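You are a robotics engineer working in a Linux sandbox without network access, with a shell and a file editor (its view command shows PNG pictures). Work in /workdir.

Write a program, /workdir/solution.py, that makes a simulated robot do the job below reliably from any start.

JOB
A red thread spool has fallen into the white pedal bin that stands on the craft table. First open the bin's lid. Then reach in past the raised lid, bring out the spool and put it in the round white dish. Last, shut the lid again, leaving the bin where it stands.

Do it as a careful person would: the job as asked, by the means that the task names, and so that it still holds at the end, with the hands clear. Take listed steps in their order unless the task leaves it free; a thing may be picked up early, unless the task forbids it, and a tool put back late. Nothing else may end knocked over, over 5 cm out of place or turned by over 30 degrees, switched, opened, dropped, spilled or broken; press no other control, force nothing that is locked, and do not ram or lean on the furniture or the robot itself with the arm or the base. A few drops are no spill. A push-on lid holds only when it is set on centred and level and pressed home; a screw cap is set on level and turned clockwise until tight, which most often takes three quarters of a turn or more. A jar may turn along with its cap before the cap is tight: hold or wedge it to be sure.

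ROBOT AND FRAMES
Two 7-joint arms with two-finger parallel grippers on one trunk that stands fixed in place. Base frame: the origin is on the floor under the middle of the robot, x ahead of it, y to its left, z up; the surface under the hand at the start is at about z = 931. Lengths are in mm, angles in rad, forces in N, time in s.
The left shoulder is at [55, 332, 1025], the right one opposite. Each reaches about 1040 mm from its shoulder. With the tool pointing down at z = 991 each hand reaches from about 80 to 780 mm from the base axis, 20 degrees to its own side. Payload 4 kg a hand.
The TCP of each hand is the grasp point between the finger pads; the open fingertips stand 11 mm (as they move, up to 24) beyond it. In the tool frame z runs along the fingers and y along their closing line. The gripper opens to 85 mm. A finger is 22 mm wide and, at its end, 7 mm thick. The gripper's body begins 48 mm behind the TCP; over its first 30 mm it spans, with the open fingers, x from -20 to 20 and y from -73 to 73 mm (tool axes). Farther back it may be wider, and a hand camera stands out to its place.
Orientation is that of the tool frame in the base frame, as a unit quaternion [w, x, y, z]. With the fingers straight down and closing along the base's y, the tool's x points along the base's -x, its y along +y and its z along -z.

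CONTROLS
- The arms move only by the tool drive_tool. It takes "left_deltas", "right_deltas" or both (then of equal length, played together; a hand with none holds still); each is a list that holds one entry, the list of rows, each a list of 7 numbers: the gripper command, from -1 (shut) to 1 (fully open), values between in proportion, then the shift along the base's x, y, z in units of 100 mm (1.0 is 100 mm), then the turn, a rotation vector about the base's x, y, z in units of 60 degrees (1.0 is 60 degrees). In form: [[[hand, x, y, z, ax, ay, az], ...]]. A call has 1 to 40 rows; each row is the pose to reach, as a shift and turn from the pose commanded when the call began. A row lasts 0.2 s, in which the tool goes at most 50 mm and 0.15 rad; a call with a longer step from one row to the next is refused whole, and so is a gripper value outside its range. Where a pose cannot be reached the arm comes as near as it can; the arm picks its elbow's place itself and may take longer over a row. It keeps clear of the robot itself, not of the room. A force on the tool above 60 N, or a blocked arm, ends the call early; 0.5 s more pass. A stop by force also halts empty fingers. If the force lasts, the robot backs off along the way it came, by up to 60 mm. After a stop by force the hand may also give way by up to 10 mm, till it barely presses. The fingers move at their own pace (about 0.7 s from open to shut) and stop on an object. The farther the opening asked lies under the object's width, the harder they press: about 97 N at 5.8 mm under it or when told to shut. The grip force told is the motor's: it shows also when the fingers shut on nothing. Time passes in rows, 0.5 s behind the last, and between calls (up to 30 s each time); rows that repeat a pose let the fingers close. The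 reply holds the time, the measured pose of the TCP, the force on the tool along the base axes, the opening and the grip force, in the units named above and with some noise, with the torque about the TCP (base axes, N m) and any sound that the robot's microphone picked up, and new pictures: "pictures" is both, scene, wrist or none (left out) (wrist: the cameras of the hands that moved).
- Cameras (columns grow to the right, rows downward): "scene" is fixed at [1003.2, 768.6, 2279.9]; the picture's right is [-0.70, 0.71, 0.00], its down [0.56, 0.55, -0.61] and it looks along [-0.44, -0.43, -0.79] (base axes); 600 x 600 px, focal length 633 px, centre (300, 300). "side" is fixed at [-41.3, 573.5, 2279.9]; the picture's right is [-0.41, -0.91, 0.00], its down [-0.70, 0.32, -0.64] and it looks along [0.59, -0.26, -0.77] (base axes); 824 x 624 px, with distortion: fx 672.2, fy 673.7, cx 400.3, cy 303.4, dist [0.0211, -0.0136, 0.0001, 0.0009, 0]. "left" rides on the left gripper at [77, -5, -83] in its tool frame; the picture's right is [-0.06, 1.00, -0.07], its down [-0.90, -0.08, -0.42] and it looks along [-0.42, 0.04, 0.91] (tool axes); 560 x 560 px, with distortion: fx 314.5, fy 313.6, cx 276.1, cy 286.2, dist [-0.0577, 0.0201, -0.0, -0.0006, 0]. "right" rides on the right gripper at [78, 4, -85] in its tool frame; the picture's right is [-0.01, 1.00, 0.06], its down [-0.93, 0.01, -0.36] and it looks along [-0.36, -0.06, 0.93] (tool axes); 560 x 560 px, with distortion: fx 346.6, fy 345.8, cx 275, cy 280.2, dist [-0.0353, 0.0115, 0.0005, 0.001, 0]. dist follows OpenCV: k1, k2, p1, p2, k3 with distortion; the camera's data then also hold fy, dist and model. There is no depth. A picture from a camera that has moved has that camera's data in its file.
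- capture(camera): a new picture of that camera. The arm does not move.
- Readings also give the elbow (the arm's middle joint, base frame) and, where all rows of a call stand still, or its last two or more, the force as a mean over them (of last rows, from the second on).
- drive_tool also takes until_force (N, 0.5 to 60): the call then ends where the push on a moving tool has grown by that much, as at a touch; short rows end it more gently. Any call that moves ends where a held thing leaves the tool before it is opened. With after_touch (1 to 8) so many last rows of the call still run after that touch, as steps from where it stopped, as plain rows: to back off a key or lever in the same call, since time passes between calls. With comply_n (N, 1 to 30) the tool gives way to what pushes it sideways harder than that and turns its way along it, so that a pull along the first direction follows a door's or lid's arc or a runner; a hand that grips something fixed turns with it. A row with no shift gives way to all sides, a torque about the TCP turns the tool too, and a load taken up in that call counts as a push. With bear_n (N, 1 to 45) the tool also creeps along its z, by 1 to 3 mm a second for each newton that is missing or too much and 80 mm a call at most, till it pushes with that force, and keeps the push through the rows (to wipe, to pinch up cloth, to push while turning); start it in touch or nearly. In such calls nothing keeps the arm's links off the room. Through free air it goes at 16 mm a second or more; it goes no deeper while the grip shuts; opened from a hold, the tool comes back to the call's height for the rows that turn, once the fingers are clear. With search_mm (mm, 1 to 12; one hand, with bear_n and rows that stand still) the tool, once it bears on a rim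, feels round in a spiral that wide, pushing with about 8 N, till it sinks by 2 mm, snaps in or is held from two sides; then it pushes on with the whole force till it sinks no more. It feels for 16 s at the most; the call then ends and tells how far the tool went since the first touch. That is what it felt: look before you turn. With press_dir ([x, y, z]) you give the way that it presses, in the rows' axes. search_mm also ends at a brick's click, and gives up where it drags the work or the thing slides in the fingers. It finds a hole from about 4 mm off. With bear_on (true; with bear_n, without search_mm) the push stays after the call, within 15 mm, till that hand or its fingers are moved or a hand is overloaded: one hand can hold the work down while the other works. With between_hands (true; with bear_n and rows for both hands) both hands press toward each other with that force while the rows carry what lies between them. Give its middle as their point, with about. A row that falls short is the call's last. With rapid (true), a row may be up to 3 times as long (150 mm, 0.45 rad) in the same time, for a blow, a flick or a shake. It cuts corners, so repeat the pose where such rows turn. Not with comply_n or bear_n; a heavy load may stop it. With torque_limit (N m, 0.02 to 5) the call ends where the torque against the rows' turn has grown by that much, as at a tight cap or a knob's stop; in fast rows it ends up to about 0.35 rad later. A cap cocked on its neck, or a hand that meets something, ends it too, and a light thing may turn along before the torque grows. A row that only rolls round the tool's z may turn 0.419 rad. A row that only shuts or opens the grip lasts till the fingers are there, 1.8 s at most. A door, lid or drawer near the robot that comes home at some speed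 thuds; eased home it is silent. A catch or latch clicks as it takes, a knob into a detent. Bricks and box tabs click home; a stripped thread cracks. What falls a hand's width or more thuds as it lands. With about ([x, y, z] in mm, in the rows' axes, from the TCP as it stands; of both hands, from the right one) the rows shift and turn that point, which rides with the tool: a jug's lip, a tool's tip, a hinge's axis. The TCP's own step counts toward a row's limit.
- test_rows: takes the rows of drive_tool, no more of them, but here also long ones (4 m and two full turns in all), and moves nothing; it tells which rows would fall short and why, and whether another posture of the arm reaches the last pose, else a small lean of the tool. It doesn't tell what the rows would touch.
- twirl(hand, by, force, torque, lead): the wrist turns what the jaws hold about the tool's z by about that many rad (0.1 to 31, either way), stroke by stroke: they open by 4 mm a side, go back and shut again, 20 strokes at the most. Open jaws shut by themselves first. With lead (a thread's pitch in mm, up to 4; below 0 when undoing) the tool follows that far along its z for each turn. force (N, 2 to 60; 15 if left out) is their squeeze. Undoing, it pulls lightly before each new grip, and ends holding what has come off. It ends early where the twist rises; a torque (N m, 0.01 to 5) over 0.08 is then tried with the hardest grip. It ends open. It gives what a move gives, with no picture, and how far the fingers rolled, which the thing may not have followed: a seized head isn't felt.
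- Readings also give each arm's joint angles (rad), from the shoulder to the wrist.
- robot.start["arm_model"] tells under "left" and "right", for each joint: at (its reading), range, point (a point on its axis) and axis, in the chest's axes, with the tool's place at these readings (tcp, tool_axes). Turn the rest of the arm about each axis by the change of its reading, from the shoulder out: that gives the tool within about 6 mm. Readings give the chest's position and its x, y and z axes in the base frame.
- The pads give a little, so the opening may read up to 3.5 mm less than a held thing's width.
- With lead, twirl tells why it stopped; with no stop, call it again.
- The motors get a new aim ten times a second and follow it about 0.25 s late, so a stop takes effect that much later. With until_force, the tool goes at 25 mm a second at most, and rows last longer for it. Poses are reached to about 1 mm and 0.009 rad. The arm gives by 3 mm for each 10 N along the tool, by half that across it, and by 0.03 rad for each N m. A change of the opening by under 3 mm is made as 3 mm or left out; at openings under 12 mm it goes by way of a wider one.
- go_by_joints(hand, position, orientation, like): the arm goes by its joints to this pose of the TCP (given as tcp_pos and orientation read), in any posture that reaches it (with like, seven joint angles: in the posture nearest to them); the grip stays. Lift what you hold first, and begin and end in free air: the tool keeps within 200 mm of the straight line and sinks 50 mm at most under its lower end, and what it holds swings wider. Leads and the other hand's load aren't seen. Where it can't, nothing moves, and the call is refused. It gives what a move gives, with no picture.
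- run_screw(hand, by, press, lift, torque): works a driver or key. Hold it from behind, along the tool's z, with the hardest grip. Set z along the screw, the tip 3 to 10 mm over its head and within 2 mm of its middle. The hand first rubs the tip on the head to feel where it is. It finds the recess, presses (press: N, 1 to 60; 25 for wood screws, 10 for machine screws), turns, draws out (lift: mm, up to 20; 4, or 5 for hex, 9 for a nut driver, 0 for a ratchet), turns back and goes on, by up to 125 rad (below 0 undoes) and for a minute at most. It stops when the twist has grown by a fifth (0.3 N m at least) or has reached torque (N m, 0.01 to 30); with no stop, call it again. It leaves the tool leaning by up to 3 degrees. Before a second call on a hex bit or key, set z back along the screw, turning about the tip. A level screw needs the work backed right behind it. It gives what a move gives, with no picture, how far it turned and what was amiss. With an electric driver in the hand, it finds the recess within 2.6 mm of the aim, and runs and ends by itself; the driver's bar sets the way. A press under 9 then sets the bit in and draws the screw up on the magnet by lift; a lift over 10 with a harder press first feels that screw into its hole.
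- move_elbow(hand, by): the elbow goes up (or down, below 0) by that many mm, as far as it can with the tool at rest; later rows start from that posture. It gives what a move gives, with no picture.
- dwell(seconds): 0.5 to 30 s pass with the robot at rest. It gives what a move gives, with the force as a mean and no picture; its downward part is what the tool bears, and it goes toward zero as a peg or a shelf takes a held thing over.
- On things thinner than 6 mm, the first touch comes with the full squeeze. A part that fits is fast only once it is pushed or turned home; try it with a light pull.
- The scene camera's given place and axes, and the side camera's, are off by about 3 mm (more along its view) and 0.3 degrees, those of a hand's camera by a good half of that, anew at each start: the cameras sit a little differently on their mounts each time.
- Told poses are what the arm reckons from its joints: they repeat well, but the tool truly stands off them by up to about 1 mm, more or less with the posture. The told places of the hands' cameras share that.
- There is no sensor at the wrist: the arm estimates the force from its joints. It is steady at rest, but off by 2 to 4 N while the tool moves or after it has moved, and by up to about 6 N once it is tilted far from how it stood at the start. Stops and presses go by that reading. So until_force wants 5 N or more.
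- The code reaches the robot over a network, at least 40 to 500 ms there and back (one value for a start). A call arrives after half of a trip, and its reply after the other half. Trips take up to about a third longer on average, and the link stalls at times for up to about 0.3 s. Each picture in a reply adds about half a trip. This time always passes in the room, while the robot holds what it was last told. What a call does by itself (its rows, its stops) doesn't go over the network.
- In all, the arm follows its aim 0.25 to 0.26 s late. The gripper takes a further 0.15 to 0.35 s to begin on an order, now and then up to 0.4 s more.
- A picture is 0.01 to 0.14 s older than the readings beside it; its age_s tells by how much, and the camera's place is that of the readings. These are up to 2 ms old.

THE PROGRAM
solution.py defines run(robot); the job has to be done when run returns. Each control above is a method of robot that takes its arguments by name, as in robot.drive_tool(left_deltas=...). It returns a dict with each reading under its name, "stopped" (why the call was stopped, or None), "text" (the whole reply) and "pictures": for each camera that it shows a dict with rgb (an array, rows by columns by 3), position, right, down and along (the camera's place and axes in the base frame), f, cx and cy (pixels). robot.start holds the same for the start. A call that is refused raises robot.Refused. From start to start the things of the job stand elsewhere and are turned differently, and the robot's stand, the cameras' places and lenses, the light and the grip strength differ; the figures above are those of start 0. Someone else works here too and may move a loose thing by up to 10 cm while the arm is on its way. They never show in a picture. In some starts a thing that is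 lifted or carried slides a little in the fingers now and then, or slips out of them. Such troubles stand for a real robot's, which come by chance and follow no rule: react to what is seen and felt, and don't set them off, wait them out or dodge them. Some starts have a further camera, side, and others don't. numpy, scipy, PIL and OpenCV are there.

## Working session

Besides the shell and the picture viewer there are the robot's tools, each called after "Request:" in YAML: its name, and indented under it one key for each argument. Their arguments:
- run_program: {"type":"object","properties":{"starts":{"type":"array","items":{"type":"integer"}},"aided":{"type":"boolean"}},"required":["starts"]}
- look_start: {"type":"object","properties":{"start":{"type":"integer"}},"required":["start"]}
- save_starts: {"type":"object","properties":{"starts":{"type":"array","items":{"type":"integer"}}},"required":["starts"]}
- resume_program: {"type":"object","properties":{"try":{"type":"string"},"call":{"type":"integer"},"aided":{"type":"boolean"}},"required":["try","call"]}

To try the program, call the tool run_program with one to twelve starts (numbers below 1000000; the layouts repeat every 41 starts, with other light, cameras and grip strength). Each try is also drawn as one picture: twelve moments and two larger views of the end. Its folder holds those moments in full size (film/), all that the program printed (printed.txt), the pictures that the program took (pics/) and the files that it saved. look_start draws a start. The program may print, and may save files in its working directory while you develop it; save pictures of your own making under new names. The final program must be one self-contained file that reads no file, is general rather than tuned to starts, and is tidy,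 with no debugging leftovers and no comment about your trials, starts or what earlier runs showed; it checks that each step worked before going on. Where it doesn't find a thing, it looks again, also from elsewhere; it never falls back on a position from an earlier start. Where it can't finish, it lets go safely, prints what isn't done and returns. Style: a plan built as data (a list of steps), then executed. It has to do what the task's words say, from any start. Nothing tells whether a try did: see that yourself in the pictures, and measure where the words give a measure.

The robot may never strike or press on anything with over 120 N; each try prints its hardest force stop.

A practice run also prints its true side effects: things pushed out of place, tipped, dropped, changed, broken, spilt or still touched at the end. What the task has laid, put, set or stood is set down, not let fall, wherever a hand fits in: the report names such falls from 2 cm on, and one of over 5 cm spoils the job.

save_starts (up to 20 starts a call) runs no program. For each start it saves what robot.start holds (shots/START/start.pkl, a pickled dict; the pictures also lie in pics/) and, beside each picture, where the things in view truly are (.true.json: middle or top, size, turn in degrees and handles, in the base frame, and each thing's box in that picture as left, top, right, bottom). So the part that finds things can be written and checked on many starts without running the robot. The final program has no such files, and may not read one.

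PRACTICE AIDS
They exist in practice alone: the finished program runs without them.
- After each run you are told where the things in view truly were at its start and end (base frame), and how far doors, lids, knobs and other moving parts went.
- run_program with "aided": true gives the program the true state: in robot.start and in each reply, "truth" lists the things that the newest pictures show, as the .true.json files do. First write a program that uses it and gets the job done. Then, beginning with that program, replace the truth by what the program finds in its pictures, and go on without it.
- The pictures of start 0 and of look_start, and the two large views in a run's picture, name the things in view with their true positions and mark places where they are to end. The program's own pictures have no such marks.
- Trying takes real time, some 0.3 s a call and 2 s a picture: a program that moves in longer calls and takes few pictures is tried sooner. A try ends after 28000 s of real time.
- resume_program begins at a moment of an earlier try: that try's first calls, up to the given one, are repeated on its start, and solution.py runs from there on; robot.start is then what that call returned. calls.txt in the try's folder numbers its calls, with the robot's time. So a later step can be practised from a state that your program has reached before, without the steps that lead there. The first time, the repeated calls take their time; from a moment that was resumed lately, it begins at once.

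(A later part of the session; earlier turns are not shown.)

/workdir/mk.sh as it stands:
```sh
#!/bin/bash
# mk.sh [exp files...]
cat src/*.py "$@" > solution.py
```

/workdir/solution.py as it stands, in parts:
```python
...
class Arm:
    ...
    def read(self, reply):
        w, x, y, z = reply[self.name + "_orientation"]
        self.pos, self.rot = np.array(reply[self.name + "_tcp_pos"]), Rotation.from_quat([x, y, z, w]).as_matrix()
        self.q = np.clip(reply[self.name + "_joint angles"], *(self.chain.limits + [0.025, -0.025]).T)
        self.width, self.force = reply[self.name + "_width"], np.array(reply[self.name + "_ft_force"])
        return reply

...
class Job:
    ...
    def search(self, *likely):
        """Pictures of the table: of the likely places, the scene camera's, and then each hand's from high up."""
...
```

```bash
cd /workdir && cat src/b_cam.py src/c_see.py; ./mk.sh; python3 -m pyflakes solution.py 2>&1 | head; python3 - <<'E'
import ast,re
s=open('solution.py').read(); t=ast.parse(s)
names=[n.name for n in ast.walk(t) if isinstance(n,(ast.FunctionDef,ast.ClassDef))]+[x.id for n in t.body if isinstance(n,ast.Assign) for x in ast.walk(n.targets[0]) if isinstance(x,ast.Name)]
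print('unused',[n for n in set(names) if len(re.findall(r'\b'+n+r'\b',s))<2], 'maxlen',max(map(len,s.split('\n'))))
print([l for l in s.split('\n') if re.search(r'\b(truth|open\(|pickle|debug|trial|start \d)',l)])
E
```

```text
# ---------------------------------------------------------------- seeing

class View:
    """One picture with its camera's geometry, and the balls of the arms that may hide things in it."""

    def __init__(self, picture, arms=(np.zeros((0, 3)), np.zeros(0))):
        self.arms = arms
        self.rgb = np.asarray(picture["rgb"], np.float32)
        self.eye = np.array(picture["position"], float)
        self.axes = np.array([picture["right"], picture["down"], picture["along"]], float)
        self.focal = np.array([picture["f"], picture.get("fy", picture["f"])], float)
        self.centre = np.array([picture["cx"], picture["cy"]], float)
        self.dist = np.array(picture.get("dist", np.zeros(5)), float)

    def project(self, points):
        """Pixels (column, row) of base-frame points; far outside for points that are not ahead."""
        p = (points - self.eye) @ self.axes.T
        depth = np.maximum(p[..., 2], 1e-3)
        x, y = p[..., 0] / depth, p[..., 1] / depth
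        r2 = np.minimum(x * x + y * y, 4.0)
        k1, k2, p1, p2, k3 = self.dist
        gain = 1 + r2 * (k1 + r2 * (k2 + r2 * k3))
        uv = np.stack([x * gain + 2 * p1 * x * y + p2 * (r2 + 2 * x * x),
                       y * gain + p1 * (r2 + 2 * y * y) + 2 * p2 * x * y], -1)
        return np.where((r2 < 4.0)[..., None], uv * self.focal + self.centre, -1e4)

    def frames(self, points):
        pixels = self.project(points)
        return np.all((pixels > 3) & (pixels < np.array(self.rgb.shape[1::-1]) - 4), -1)

    def shows(self, points):
        centres, radii = self.arms[0] - self.eye, self.arms[1] + 6
        sight = points - self.eye
        ahead = unit(sight) @ centres.T
        hidden = ((ahead > radii) & (ahead < np.linalg.norm(sight, axis=-1, keepdims=True))
                  & (np.sum(centres ** 2, -1) - ahead ** 2 < radii ** 2))
        return self.frames(points) & ~hidden.any(-1)

    def colours(self, points):
        return sample(self.rgb, self.project(points))

    @cached_property
    def slopes(self):
        return slopes(self.rgb, 1.0)

    def trace(self, outline, reach):
        """Look for the edges of an outline, a list of (line of points, whether it is dark on its left).

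        Gives for each point the nearest clear edge within `reach` pixels, the direction across the
        line, and how clear the edge is, from 0 to 1; NaN where the picture does not show the point.
        """
        points = np.concatenate([line for line, _ in outline])
        dark = np.concatenate([np.full((len(line), 1), shade) for line, shade in outline])
        pixels = self.project(points)
        along = unit(self.project(points + 0.01 * np.concatenate([np.gradient(line, axis=0) for line, _ in outline]))
                     - pixels + 1e-9)
        across = along[:, ::-1] * [-1, 1]
        offsets = np.linspace(-reach - 1, reach + 1, 25)
        probes = pixels[:, None] + offsets[:, None] * across[:, None]
        slope = np.stack([sample(s, probes) for s in self.slopes], -1)
        rise, ripple = apply(slope, across[:, None]), np.linalg.norm(apply(slope, along[:, None]), axis=-1)
        edge = np.where(dark, rise.mean(-1) * 3 ** 0.5, np.linalg.norm(rise, axis=-1))
        peak = (edge >= ndimage.maximum_filter1d(edge, 3)) & (np.abs(offsets) <= reach)
        clear = peak * np.tanh(np.maximum(edge - 1.5 * ripple - 0.006, 0) / np.where(dark, 0.16, 0.04))
        clear *= 1 - 0.5 * (offsets / reach) ** 2
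        return probes[np.arange(len(points)), clear.argmax(1)], across, np.where(self.shows(points), clear.max(1), np.nan)

    def circles(self, middle, extent, step, radii, count):
        """The likeliest level circles at the height of `middle` and within `extent` of it: (centre, radius)."""
        places = patch(middle, extent, step)
        gx, gy = slopes(self.colours(places), 1.3)
        edges = np.sum((gx + 1j * gy) ** 2, -1)
        edges /= np.abs(edges) + 0.03 ** 2
        scores = []
        for radius in radii / step:
            span = np.arange(-int(radius) - 4, int(radius) + 5)
            spot = span + 1j * span[:, None]
            ring = np.exp(-(np.abs(spot) - radius) ** 2 / 2)
            ring = ring / ring.sum() * np.exp(2j * np.angle(spot))
            scores.append(cv2.filter2D(edges.real, -1, ring.real) + cv2.filter2D(edges.imag, -1, ring.imag))
        score, size, found = np.max(scores, 0), radii[np.argmax(scores, 0)], []
        for _ in range(count):
            best = np.unravel_index(score.argmax(), score.shape)
            found.append((places[best], size[best]))
            score[np.linalg.norm(places - places[best], axis=-1) < 0.3 * size[best]] = -1
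        return found


def patch(middle, extent, step):
    """A level grid of places."""
    xs, ys = (np.arange(-e, e, step) for e in extent)
    return middle + np.stack(np.broadcast_arrays(xs, ys[:, None], 0.0), -1)


def sample(image, pixels):
    flat = np.asarray(pixels, np.float32).reshape(-1, pixels.shape[-2], 2)
    values = cv2.remap(image, flat, None, cv2.INTER_LINEAR, borderMode=cv2.BORDER_REPLICATE)
    return values.reshape(pixels.shape[:-1] + image.shape[2:])


def slopes(rgb, blur):
    """How fast each colour changes along the rows and down the columns, as a share of the brightness."""
    smooth = cv2.GaussianBlur(rgb, (0, 0), blur)
    light = cv2.GaussianBlur(rgb.mean(-1), (0, 0), 4 * blur)[..., None] + 12
    return [cv2.Sobel(smooth, -1, *order, scale=1 / 8) / light for order in ((1, 0), (0, 1))]


def support(views, outline, params, reach):
    """How much of the outline, a function of the parameters and the eye, shows as edges: from 0 to 1."""
    clear = np.concatenate([view.trace(outline(params, view.eye), reach)[2] for view in views])
    return np.nansum(clear) / max(np.isfinite(clear).sum(), 0.3 * len(clear))


def best_of(views, outline, candidates, reach):
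    return max(candidates, key=lambda params: support(views, outline, params, reach))


def fit(views, outline, params, spread, reaches=(7, 4, 2)):
    """Adjust the parameters, each by about its `spread`, till the outline lies on the edges in all views.

    Each camera may be a little off its told place.
    """
    free = np.flatnonzero(spread)
    moves = np.diag(np.asarray(spread, float))[free]
    middle = outline(params, views[0].eye)[0][0].mean(0)
    doubts = np.array([[0.5 + 0.004 * np.linalg.norm(view.eye - middle)] for view in views])

    def outlines(x):
        shifts = doubts * x[len(free):].reshape(-1, 3)
        return [[(line + shift, dark) for line, dark in outline(params + x[:len(free)] @ moves, view.eye)]
                for view, shift in zip(views, shifts)]

    def misses(x):
        return np.concatenate([np.sum((view.project(np.concatenate([line for line, _ in lines])) - edge) * across, -1)
                               for view, lines, (edge, across, _) in zip(views, outlines(x), traces)])

    x = np.zeros(len(free) + 3 * len(views))
    for reach in np.repeat(reaches, 2):
        traces = [view.trace(lines, reach) for view, lines in zip(views, outlines(x))]
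        clear = np.nan_to_num(np.concatenate([trace[2] for trace in traces]))
        miss, step = misses(x), np.zeros(len(x))
        effect = np.column_stack([(misses(x + 1e-4 * e) - miss) / 1e-4 for e in np.eye(len(x))])
        for scale in (1.0, 0.6, 0.4, 0.3):
            weighted = effect.T * clear / (1 + ((miss + effect @ step) / (scale * reach)) ** 2) ** 2
            step = -np.linalg.solve(weighted @ effect + 2 * np.eye(len(x)), weighted @ miss + 2 * x)
        x += step
    return params + x[:len(free)] @ moves


# ---------------------------------------------------------------- finding things

WORKPLACE = (550, 1050)   # how far things are looked for along x and y, from the middle of the arms' reach
BIN_RADIUS = 125.0        # of a pedal bin of the usual size
DISH_RADII = np.arange(42, 73, 2.0)


def find_mount(view, pos, rot, opening):
    """How far a hand camera is from its told place, in its own axes, by where it shows the fingers; or None."""
    y, z = 0.49 * opening + 0.4, fingertip(opening)
    corners = np.array([(9.5, y + 7, z), (9.5, y, z), (-9.5, y, z), (-9.5, y, z - 32)])
    edges = [pos + (np.linspace(a, b, 10)[2:-2] * [1, side, 1])[::side] @ rot.T
             for side in (-1, 1) for a, b in zip(corners, corners[1:])]

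    def outline(mount, eye):
        return [(edge - mount @ view.axes, True) for edge in edges]

    mount = fit([view], outline, np.zeros(3), [10, 10, 10], (14, 7, 3, 2))
    clear = np.nan_to_num(view.trace(outline(mount, view.eye), 2)[2]).reshape(len(edges), -1)
    return mount if clear.mean(1).min() > 0.3 else None


def bin_outline(params, eye):
    return Bin(*params[:6]).outline(eye, params[6])


def varied(params, index, values):
    """Copies of the parameters with those at `index` set to each of the values."""
    copies = np.tile(params, (len(values), 1))
    copies[:, index] = values
    return copies


def guess_bin(view, middle):
    """The shut bin as one picture shows it, at the distance where it has a bin's usual size; and its support."""
    guesses = []
    for centre, radius in view.circles(middle, WORKPLACE, 3.5, np.geomspace(80, 190, 36), 5):
        x, y, z = view.eye + (centre - view.eye) * BIN_RADIUS / radius
        params = np.array([x, y, BIN_RADIUS, z - 350, z - 9, azimuth(-centre), 0])
        params = best_of([view], bin_outline, varied(params, 3, z - np.arange(280, 420, 8)), 8)
        guesses.append(fit([view], bin_outline, params, [15, 15, 0, 25, 25, 0, 0], (10, 5, 2)))
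    best = best_of([view], bin_outline, guesses, 3)
    return Bin(*best[:6]), support([view], bin_outline, best, 3)


def survey_bin(views, guess):
    """The shut bin's size and place, from a guess that fits the first of the views; and its support."""
    origin = np.array([*views[0].eye[:2], 0, *views[0].eye[[2, 2]]])
    params = np.append(guess.params, 0)
    sizes = origin + np.outer(np.arange(95, 160, 0.7) / guess.radius, params[:5] - origin)
    params = best_of(views[1:], bin_outline, varied(params, slice(5), sizes), 8)
    params = fit(views, bin_outline, params, [10, 10, 4, 0, 10, 0, 0], (10, 4))
    params = best_of(views, bin_outline, varied(params, 3, params[4] - params[2] * np.arange(2.1, 3.4, 0.04)), 5)
    params = best_of(views, bin_outline, varied(params, 5, np.radians(range(-180, 180, 3))), 5)
    params = fit(views, bin_outline, params, [10, 10, 4, 10, 10, 0.1, 0])
    return Bin(*params[:6]), support(views, bin_outline, params, 5)


def shows_dark_mouth(view, bin_):
    around, out = grid(np.radians(range(0, 360, 30)), (0.2, 0.45, 0.7))
    mouth = bin_.mouth + bin_.radius * out[:, None] * level(around)
    around, down = grid(azimuth(view.eye - bin_.mouth) + np.linspace(-0.8, 0.8, 7), np.linspace(0.1, 0.7, 5))
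    side = bin_.axis_at(bin_.top - down * bin_.height) + 0.97 * bin_.radius * level(around)
    mouth, side = (view.colours(part).mean(-1)[view.shows(part)] for part in (mouth, side))
    return min(len(mouth), len(side)) > 5 and np.median(mouth) < 0.4 * np.median(side)


def find_offset(view, bin_):
    """How far a fixed camera is from its told place, by where it shows the shut bin."""
    return fit([view], lambda offset, eye: [(line - offset, dark) for line, dark in bin_.outline(eye, 0)],
               np.zeros(3), [25, 25, 25])


def seek_bin(views, params, lids, shift):
    """The parameters of the bin, up to `shift` mm from these and with its lid at about one of `lids`."""
    for extent, step in ((shift, 16), (8, 8)):
        offsets = np.column_stack(grid(*[np.arange(-extent, extent + 1, step)] * 2))
        params = best_of(views, bin_outline, varied(params, slice(2), params[:2] + offsets), 7)
        params = best_of(views, bin_outline, varied(params, 6, lids), 6)
        params = best_of(views, bin_outline, varied(params, 5, params[5] + np.radians(range(-15, 16, 3))), 6)
    return fit(views, bin_outline, params, [10, 10, 0, 0, 0, 0.1, 0.05])


def track_bin(views, known, lid, gaping):
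    """The bin and its lid's angle, about as they are known unless the pictures clearly differ; or None."""
    lids = np.radians(range(20 if gaping else 0, 97, 2))
    expected = np.append(known.params, max(lid, lids[0]))
    best = fit(views, bin_outline, expected, [0, 0, 0, 0, 0, 0, 0.03], (5, 3))
    for shift, enough in ((0, 0.58), (112, 0.35)):
        other = seek_bin(views, expected, lids, shift)
        if support(views, bin_outline, other, 3) > support(views, bin_outline, best, 3) + 0.03:
            best = other
        if support(views, bin_outline, best, 5) > enough:
            return Bin(*best[:6]), np.clip(best[6], 0, LID_OPEN)
    return None


def floor_outline(params, eye):
    bin_ = Bin(*params)
    return [(bin_.axis_at(bin_.floor + 4) + 0.911 * bin_.radius * level(np.radians(range(360, 0, -6))), True)]


def track_floor(view, known):
    """The bin as a picture of its floor places it, or None."""
    radii = known.radius * np.linspace(0.86, 0.96, 8)
    (centre, _), = view.circles(known.axis_at(known.floor), [1.6 * known.radius] * 2, 1.5, radii, 1)
    params = fit([view], floor_outline, np.r_[centre[:2], known.params[2:]], [10, 10, 0, 10, 0, 0], (10, 5, 3))
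    return Bin(*params) if support([view], floor_outline, params, 3) > 0.12 else None


def spool_outline(params, eye):
    return Spool(*params).outline(eye)


def redness(rgb):
    return (rgb[..., 0] - rgb[..., 1]) / (rgb[..., 0] + rgb[..., 1] + 6)


def red_spots(view, middle, extent, least=0.15):
    """Small red spots at the height of `middle` and within `extent` of it, the reddest first."""
    places = patch(middle, extent, 2.0)
    red = redness(cv2.GaussianBlur(view.colours(places), (0, 0), 2.0))
    score, spots = (red - ndimage.grey_opening(red, 25)) * view.frames(places) * (red > 0.25), []
    while score.max() > least and len(spots) < 12:
        spots.append(places[np.unravel_index(score.argmax(), score.shape)])
        score[np.linalg.norm(places - spots[-1], axis=-1) < 40] = 0
    return spots


def new_red_spots(view, before, middle):
    old = red_spots(before, middle, WORKPLACE, 0.1)
    return [spot for spot in red_spots(view, middle, WORKPLACE) if all(np.linalg.norm(spot - o) > 40 for o in old)]


def spool_merit(view, spool, reach):
    """How well a picture bears out this spool, by its edges and by its red thread between pale flanges."""
    thread, flanges = (redness(view.colours(part).mean(0)) for part in spool.surfaces(view.eye))
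    return support([view], spool_outline, spool.params, reach) + 1.5 * (thread - flanges)


def spool_at(view, spot, base, radius):
    """The standing or lying spool that best explains a red spot."""
    poses = [(0, False)] + [(heading, True) for heading in np.radians(range(0, 180, 15))]
    guesses = [Spool(x, y, base, radius, *pose) for pose in poses for x, y in zip(*grid(*spot[:2, None] + np.arange(-8, 9, 4)))]
    return max(guesses, key=lambda spool: spool_merit(view, spool, 4))


def likeliest_spool(view, guesses, least):
    """The best of the spools near these guesses, if it has that much merit."""
    spools = [Spool(*fit([view], spool_outline, guess.params, [5, 5, 0, 1, 0.2 * guess.lying, 0, 0], (8, 4, 2)))
              for guess in guesses]
    best = max(spools, key=lambda spool: spool_merit(view, spool, 2), default=None)
    return best if best and spool_merit(view, best, 2) > least else None


def find_spool_in_bin(view, bin_):
    extent, usual = [bin_.bore] * 2, 0.11 * bin_.radius
    tops = view.circles(bin_.axis_at(bin_.floor + 3 * usual), extent, 0.7, usual * np.linspace(0.8, 1.2, 10), 2)
    spots = red_spots(view, bin_.axis_at(bin_.floor + usual), extent)[:1]
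    return likeliest_spool(view, [Spool(*centre[:2], bin_.floor, radius) for centre, radius in tops]
                           + [spool_at(view, spot, bin_.floor, usual) for spot in spots], 0.75)


def find_spool_near(view, middle, radius):
    """The spool of this radius on the level that lies by as much below `middle`."""
    spots = red_spots(view, middle, (130, 130))[:2]
    return likeliest_spool(view, [spool_at(view, spot, middle[2] - radius, radius) for spot in spots], 0.9)


def dish_outline(params, eye):
    return Dish(*params).outline(eye)


def track_dish(view, guess, evenness=0.0):
    """The dish close to this guess: round, of one pale hue, and with its shades at least that even; or None."""
    params = fit([view], dish_outline, np.append(guess.foot, guess.radius), [6, 6, 0, 3], (12, 6, 3))
    dish = Dish(*params)
    around, out = grid(np.radians(range(0, 360, 10)), (0.4, 0.65, 0.9))
    places = dish.rim + dish.radius * out[:, None] * level(around)
    colours = view.colours(places)[view.shows(places)] + 5
    if len(colours) < 5 or dish.radius < DISH_RADII[0] or support([view], dish_outline, params, 4) < 0.7:
        return None
    hues = colours / colours.sum(-1, keepdims=True)
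    hue, (shade, light) = np.median(hues, 0), np.percentile(colours.mean(-1), (20, 90))
    pale = np.ptp(hue) < 0.25 and np.percentile(np.abs(hues - hue).sum(-1), 70) < 0.06
    return dish if pale and shade > evenness * light else None


def find_dish(view, middle, extent):
    """The dish that stands on the level of `middle`, within `extent` of it; or None."""
    rims = view.circles(middle + 34 * UP, extent, 2.0, DISH_RADII, 4)
    return next(filter(None, (track_dish(view, Dish(*centre - 34 * UP, radius), 0.36) for centre, radius in rims)), None)


def shows_spool_in(view, dish):
    places = patch(dish.floor + 16 * UP, [dish.radius] * 2, 2.0)
    red = redness(view.colours(places))[np.linalg.norm((places - dish.floor)[..., :2], axis=-1) < 0.75 * dish.radius]
    return np.mean(red > np.median(red) + 0.2) > 0.02
python3.13: No module named pyflakes
unused ['run'] maxlen 129
[]
```

Request:
run_program:
  starts: [232,233,234,235,236,237,242,244,245,1009,2026,3047]

```text
start 232: the program ran to its end; ended at 205 s after 74 calls; force stops 0; side effects: none; picture: runs/044_start232/film.png
truly, at the start (base frame, mm): pedal bin lid middle [635.0, 333.0, 1086.0], turned to -0.0 degrees (shut 0.0, open 94.0); white sorting dish middle [897.0, 203.0, 793.0], turned 141.0 degrees; pedal middle [550.0, 225.0, 809.0], turned to -0.0 degrees (shut 0.0, open 6.0); pedal bin middle [636.0, 334.0, 924.0], turned -38.0 degrees
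truly, at the end (base frame, mm): pedal bin lid middle [635.0, 333.0, 1086.0], turned to -0.0 degrees (shut 0.0, open 94.0); thread spool middle [889.0, 200.0, 794.0], turned -69.0 degrees; white sorting dish middle [897.0, 203.0, 793.0], turned 141.0 degrees
truly, parts that move: pedal bin lid turns from 0 (shut) to 94 (open) degrees: -0 at the start, -0 to 91.3 on the way, -0 at the end; pedal turns from 0 (shut) to 6 (open) degrees: -0 at the start, -0 to -0 on the way, -0 at the end
The job is done.

start 233: the program ran to its end; ended at 187 s after 69 calls; force stops 0; side effects: none; picture: runs/044_start233/film.png
truly, at the start (base frame, mm): pedal bin lid middle [606.0, 444.0, 1122.0], turned to -0.0 degrees (shut 0.0, open 94.0); white sorting dish middle [911.0, 238.0, 796.0], turned 112.0 degrees; pedal middle [516.0, 343.0, 817.0], turned to -0.0 degrees (shut 0.0, open 6.0); pedal bin middle [607.0, 444.0, 943.0], turned -42.0 degrees
truly, at the end (base frame, mm): pedal bin lid middle [606.0, 444.0, 1122.0], turned to -0.0 degrees (shut 0.0, open 94.0); thread spool middle [921.0, 237.0, 803.0], turned -122.0 degrees; white sorting dish middle [910.0, 238.0, 796.0], turned 112.0 degrees
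truly, parts that move: pedal bin lid turns from 0 (shut) to 94 (open) degrees: -0 at the start, -0 to 91.5 on the way, -0 at the end; pedal turns from 0 (shut) to 6 (open) degrees: -0 at the start, -0 to -0 on the way, -0 at the end
The job is done.

start 234: the program ran to its end; ended at 202 s after 78 calls; force stops 0; side effects: none; picture: runs/044_start234/film.png
truly, at the start (base frame, mm): pedal bin lid middle [557.0, 414.0, 1114.0], turned to -0.0 degrees (shut 0.0, open 94.0); white sorting dish middle [851.0, 257.0, 800.0], turned 49.0 degrees
truly, at the end (base frame, mm): pedal bin lid middle [557.0, 414.0, 1114.0], turned to -0.0 degrees (shut 0.0, open 94.0); thread spool middle [858.0, 256.0, 807.0], turned -17.0 degrees; white sorting dish middle [851.0, 257.0, 800.0], turned 49.0 degrees; pedal bin middle [557.0, 415.0, 941.0], turned -20.0 degrees; pedal middle [506.0, 276.0, 819.0], turned to -0.0 degrees (shut 0.0, open 6.0)
truly, parts that move: pedal bin lid turns from 0 (shut) to 94 (open) degrees: -0 at the start, -0 to 94 on the way, -0 at the end; pedal turns from 0 (shut) to 6 (open) degrees: -0 at the start, -0 to -0 on the way, -0 at the end
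The job is done.

start 235: the program ran to its end; ended at 185 s after 74 calls; force stops 0; side effects: none; picture: runs/044_start235/film.png
truly, at the start (base frame, mm): pedal bin lid middle [600.0, 372.0, 1240.0], turned to -0.0 degrees (shut 0.0, open 94.0); white sorting dish middle [880.0, 227.0, 917.0], turned -80.0 degrees; pedal middle [531.0, 235.0, 936.0], turned to -0.0 degrees (shut 0.0, open 6.0); pedal bin middle [600.0, 373.0, 1061.0], turned -27.0 degrees; hello stamp middle [661.0, -475.0, 912.0], turned -96.0 degrees; brown powdered gift tag middle [673.0, -532.0, 900.0], turned -91.0 degrees; thanks stamp middle [720.0, -468.0, 912.0], turned -89.0 degrees
truly, at the end (base frame, mm): pedal bin lid middle [600.0, 372.0, 1240.0], turned to -0.0 degrees (shut 0.0, open 94.0); thread spool middle [867.0, 223.0, 918.0], turned -61.0 degrees; white sorting dish middle [881.0, 227.0, 917.0], turned -80.0 degrees; pedal bin middle [601.0, 373.0, 1061.0], turned -27.0 degrees; pedal middle [531.0, 236.0, 936.0], turned to -0.0 degrees (shut 0.0, open 6.0)
truly, parts that move: pedal bin lid turns from 0 (shut) to 94 (open) degrees: -0 at the start, -0 to 94 on the way, -0 at the end; pedal turns from 0 (shut) to 6 (open) degrees: -0 at the start, -0 to -0 on the way, -0 at the end
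The job is done.

start 236: the program ran to its end; ended at 182 s after 71 calls; force stops 0; side effects: none; picture: runs/044_start236/film.png
truly, at the start (base frame, mm): pedal bin lid middle [404.0, 701.0, 1359.0], turned to -0.0 degrees (shut 0.0, open 94.0); white sorting dish middle [856.0, 388.0, 996.0], turned 42.0 degrees; pedal bin middle [405.0, 702.0, 1159.0], turned -9.0 degrees; pedal middle [378.0, 543.0, 1018.0], turned to -0.0 degrees (shut 0.0, open 6.0); grey powdered gift tag middle [595.0, -312.0, 977.0], turned -89.0 degrees; brown powdered gift tag middle [586.0, -260.0, 977.0], turned -85.0 degrees; hello stamp middle [567.0, -201.0, 990.0], turned -90.0 degrees; thanks stamp middle [628.0, -187.0, 990.0], turned -83.0 degrees; heat tool switch middle [696.0, -488.0, 1023.0], turned to -12.0 degrees (shut -12.0, open 12.0); watercolour card middle [727.0, -277.0, 978.0], turned -87.0 degrees; embossing heat tool middle [716.0, -486.0, 1001.0], turned -177.0 degrees; black ink pad lid middle [725.0, -169.0, 994.0], turned -98.0 degrees; black ink pad middle [725.0, -169.0, 987.0], turned -98.0 degrees
truly, at the end (base frame, mm): pedal bin lid middle [405.0, 702.0, 1359.0], turned to -0.0 degrees (shut 0.0, open 94.0); thread spool middle [867.0, 390.0, 1004.0], turned -111.0 degrees; white sorting dish middle [857.0, 388.0, 996.0], turned 42.0 degrees; pedal bin middle [405.0, 703.0, 1159.0], turned -10.0 degrees; pedal middle [377.0, 543.0, 1018.0], turned to -0.0 degrees (shut 0.0, open 6.0)
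truly, parts that move: pedal bin lid turns from 0 (shut) to 94 (open) degrees: -0 at the start, -0 to 94 on the way, -0 at the end; pedal turns from 0 (shut) to 6 (open) degrees: -0 at the start, -0 to -0 on the way, -0 at the end; heat tool switch turns from -12 (shut) to 12 (open) degrees: -12 at the start, -12 to -12 on the way, -12 at the end
The job is done.

start 237: the program ran to its end; ended at 188 s after 74 calls; force stops 0; side effects: none; picture: runs/044_start237/film.png
truly, at the start (base frame, mm): pedal bin lid middle [567.0, 391.0, 1255.0], turned to -0.0 degrees (shut 0.0, open 94.0); white sorting dish middle [814.0, 200.0, 901.0], turned 16.0 degrees; pedal middle [497.0, 260.0, 924.0], turned to 0.0 degrees (shut 0.0, open 6.0); pedal bin middle [568.0, 392.0, 1060.0], turned -28.0 degrees; black fine-liner pen middle [642.0, 570.0, 889.0], turned -102.0 degrees; hello stamp middle [728.0, -434.0, 896.0], turned -88.0 degrees
truly, at the end (base frame, mm): pedal bin lid middle [568.0, 391.0, 1255.0], turned to -0.0 degrees (shut 0.0, open 94.0); thread spool middle [826.0, 203.0, 909.0], turned -78.0 degrees; white sorting dish middle [814.0, 199.0, 901.0], turned 16.0 degrees; pedal bin middle [568.0, 392.0, 1060.0], turned -29.0 degrees
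truly, parts that move: pedal bin lid turns from 0 (shut) to 94 (open) degrees: -0 at the start, -0 to 94 on the way, -0 at the end; pedal turns from 0 (shut) to 6 (open) degrees: 0 at the start, 0 to 0.2 on the way, 0 at the end
The job is done.

start 242: the program ran to its end; ended at 176 s after 68 calls; force stops 0; side effects: none; picture: runs/044_start242/film.png
truly, at the start (base frame, mm): pedal bin lid middle [615.0, 376.0, 1149.0], turned to -0.0 degrees (shut 0.0, open 94.0); white sorting dish middle [863.0, 109.0, 814.0], turned 1.0 degrees; pedal bin middle [615.0, 377.0, 964.0], turned -25.0 degrees; pedal middle [557.0, 251.0, 834.0], turned to -0.0 degrees (shut 0.0, open 6.0)
truly, at the end (base frame, mm): pedal bin lid middle [615.0, 376.0, 1149.0], turned to -0.0 degrees (shut 0.0, open 94.0); thread spool middle [869.0, 105.0, 821.0], turned -109.0 degrees; white sorting dish middle [863.0, 109.0, 814.0], turned 1.0 degrees
truly, parts that move: pedal bin lid turns from 0 (shut) to 94 (open) degrees: -0 at the start, -0 to 91.2 on the way, -0 at the end; pedal turns from 0 (shut) to 6 (open) degrees: -0 at the start, -0 to -0 on the way, -0 at the end
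The job is done.

start 244: the program ran to its end; ended at 186 s after 73 calls; force stops 0; side effects: none; picture: runs/044_start244/film.png
truly, at the start (base frame, mm): pedal bin lid middle [506.0, 580.0, 1347.0], turned to -0.0 degrees (shut 0.0, open 94.0); white sorting dish middle [897.0, 225.0, 986.0], turned -76.0 degrees; hello stamp middle [547.0, -364.0, 980.0], turned -96.0 degrees; brown powdered gift tag middle [559.0, -426.0, 967.0], turned -91.0 degrees; thanks stamp middle [611.0, -357.0, 980.0], turned -89.0 degrees; grey powdered gift tag middle [562.0, -480.0, 967.0], turned -95.0 degrees; pedal middle [418.0, 436.0, 1007.0], turned to -0.0 degrees (shut 0.0, open 6.0); pedal bin middle [507.0, 581.0, 1147.0], turned -31.0 degrees; black ink pad lid middle [713.0, -350.0, 983.0], turned -104.0 degrees; black ink pad middle [713.0, -350.0, 976.0], turned -104.0 degrees; watercolour card middle [701.0, -461.0, 967.0], turned -93.0 degrees; clear piercing ruler middle [713.0, -153.0, 971.0], turned -167.0 degrees; foam-taped card layer middle [712.0, -142.0, 968.0], turned -96.0 degrees; heat tool switch middle [645.0, -673.0, 1014.0], turned to -12.0 degrees (shut -12.0, open 12.0)
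truly, at the end (base frame, mm): pedal bin lid middle [507.0, 580.0, 1347.0], turned to -0.0 degrees (shut 0.0, open 94.0); thread spool middle [890.0, 224.0, 987.0], turned -99.0 degrees; white sorting dish middle [896.0, 225.0, 986.0], turned -76.0 degrees; pedal bin middle [508.0, 581.0, 1147.0], turned -32.0 degrees; pedal middle [418.0, 437.0, 1007.0], turned to 0.0 degrees (shut 0.0, open 6.0)
truly, parts that move: pedal bin lid turns from 0 (shut) to 94 (open) degrees: -0 at the start, -0 to 94 on the way, -0 at the end; pedal turns from 0 (shut) to 6 (open) degrees: -0 at the start, -0 to -0 on the way, 0 at the end; heat tool switch turns from -12 (shut) to 12 (open) degrees: -12 at the start, -12 to -12 on the way, -12 at the end
The job is done.

start 245: the program ran to its end; ended at 158 s after 64 calls; force stops 0; side effects: none; picture: runs/044_start245/film.png
truly, at the start (base frame, mm): pedal bin lid middle [599.0, 420.0, 1181.0], turned to -0.0 degrees (shut 0.0, open 94.0); white sorting dish middle [915.0, 242.0, 869.0], turned -129.0 degrees; pedal middle [553.0, 296.0, 887.0], turned to -0.0 degrees (shut 0.0, open 6.0); pedal bin middle [599.0, 420.0, 1008.0], turned -20.0 degrees
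truly, at the end (base frame, mm): pedal bin lid middle [599.0, 420.0, 1181.0], turned to -0.0 degrees (shut 0.0, open 94.0); thread spool middle [926.0, 243.0, 876.0], turned -85.0 degrees; white sorting dish middle [915.0, 241.0, 869.0], turned -129.0 degrees; pedal middle [553.0, 296.0, 887.0], turned to -0.0 degrees (shut 0.0, open 6.0); pedal bin middle [599.0, 420.0, 1008.0], turned -20.0 degrees
truly, parts that move: pedal bin lid turns from 0 (shut) to 94 (open) degrees: -0 at the start, -0 to 91 on the way, -0 at the end; pedal turns from 0 (shut) to 6 (open) degrees: -0 at the start, -0 to -0 on the way, -0 at the end
The job is done.

start 1009: the program ran to its end; ended at 175 s after 71 calls; force stops 0; side effects: none; picture: runs/044_start1009/film.png
truly, at the start (base frame, mm): pedal bin lid middle [679.0, 313.0, 1090.0], turned to -0.0 degrees (shut 0.0, open 94.0); white sorting dish middle [934.0, 82.0, 788.0], turned -143.0 degrees; pedal middle [586.0, 195.0, 805.0], turned to 0.0 degrees (shut 0.0, open 6.0); pedal bin middle [679.0, 313.0, 922.0], turned -38.0 degrees
truly, at the end (base frame, mm): pedal bin lid middle [679.0, 313.0, 1090.0], turned to -0.0 degrees (shut 0.0, open 94.0); thread spool middle [924.0, 87.0, 788.0], turned -95.0 degrees; white sorting dish middle [933.0, 81.0, 788.0], turned -143.0 degrees; pedal middle [586.0, 195.0, 805.0], turned to 0.0 degrees (shut 0.0, open 6.0)
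truly, parts that move: pedal bin lid turns from 0 (shut) to 94 (open) degrees: -0 at the start, -0 to 94 on the way, -0 at the end; pedal turns from 0 (shut) to 6 (open) degrees: 0 at the start, 0 to 0.6 on the way, 0 at the end
The job is done.

start 2026: the program ran to its end; ended at 192 s after 71 calls; force stops 0; side effects: none; picture: runs/044_start2026/film.png
truly, at the start (base frame, mm): pedal bin lid middle [603.0, 409.0, 1260.0], turned to -0.0 degrees (shut 0.0, open 94.0); white sorting dish middle [899.0, 223.0, 893.0], turned 63.0 degrees; pedal middle [532.0, 287.0, 918.0], turned to -0.0 degrees (shut 0.0, open 6.0); pedal bin middle [604.0, 409.0, 1059.0], turned -30.0 degrees; hello stamp middle [714.0, -423.0, 888.0], turned -91.0 degrees
truly, at the end (base frame, mm): pedal bin lid middle [603.0, 409.0, 1260.0], turned to -0.0 degrees (shut 0.0, open 94.0); thread spool middle [910.0, 226.0, 901.0], turned 149.0 degrees; white sorting dish middle [899.0, 222.0, 893.0], turned 63.0 degrees; pedal middle [532.0, 287.0, 918.0], turned to -0.0 degrees (shut 0.0, open 6.0); pedal bin middle [604.0, 409.0, 1059.0], turned -30.0 degrees
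truly, parts that move: pedal bin lid turns from 0 (shut) to 94 (open) degrees: -0 at the start, -0 to 94 on the way, -0 at the end; pedal turns from 0 (shut) to 6 (open) degrees: -0 at the start, -0 to -0 on the way, -0 at the end
The job is done.

start 3047: the program ran to its end; ended at 257 s after 100 calls; force stops 0; side effects: none; picture: runs/044_start3047/film.png
truly, at the start (base frame, mm): pedal bin lid middle [437.0, 692.0, 1378.0], turned to -0.0 degrees (shut 0.0, open 94.0); white sorting dish middle [752.0, 497.0, 1017.0], turned 123.0 degrees; pedal middle [334.0, 577.0, 1038.0], turned to -0.0 degrees (shut 0.0, open 6.0); pedal bin middle [438.0, 693.0, 1178.0], turned -42.0 degrees; hello stamp middle [637.0, -224.0, 1010.0], turned -88.0 degrees; brown powdered gift tag middle [658.0, -283.0, 997.0], turned -83.0 degrees; grey powdered gift tag middle [669.0, -336.0, 997.0], turned -87.0 degrees; thanks stamp middle [699.0, -207.0, 1010.0], turned -81.0 degrees
truly, at the end (base frame, mm): pedal bin lid middle [442.0, 691.0, 1378.0], turned to -0.0 degrees (shut 0.0, open 94.0); thread spool middle [756.0, 498.0, 1025.0], turned -140.0 degrees; white sorting dish middle [752.0, 497.0, 1017.0], turned 123.0 degrees; pedal middle [342.0, 572.0, 1038.0], turned to -0.0 degrees (shut 0.0, open 6.0); pedal bin middle [442.0, 692.0, 1178.0], turned -40.0 degrees
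truly, parts that move: pedal bin lid turns from 0 (shut) to 94 (open) degrees: -0 at the start, -0 to 94 on the way, -0 at the end; pedal turns from 0 (shut) to 6 (open) degrees: -0 at the start, -0 to -0 on the way, -0 at the end
The spool is out of reach: drawing the bin 75 mm nearer, to be put back.
The job is done.
```

```bash
cd /workdir && cp solution.py final_candidate2.py
```

```text
(no output)
```

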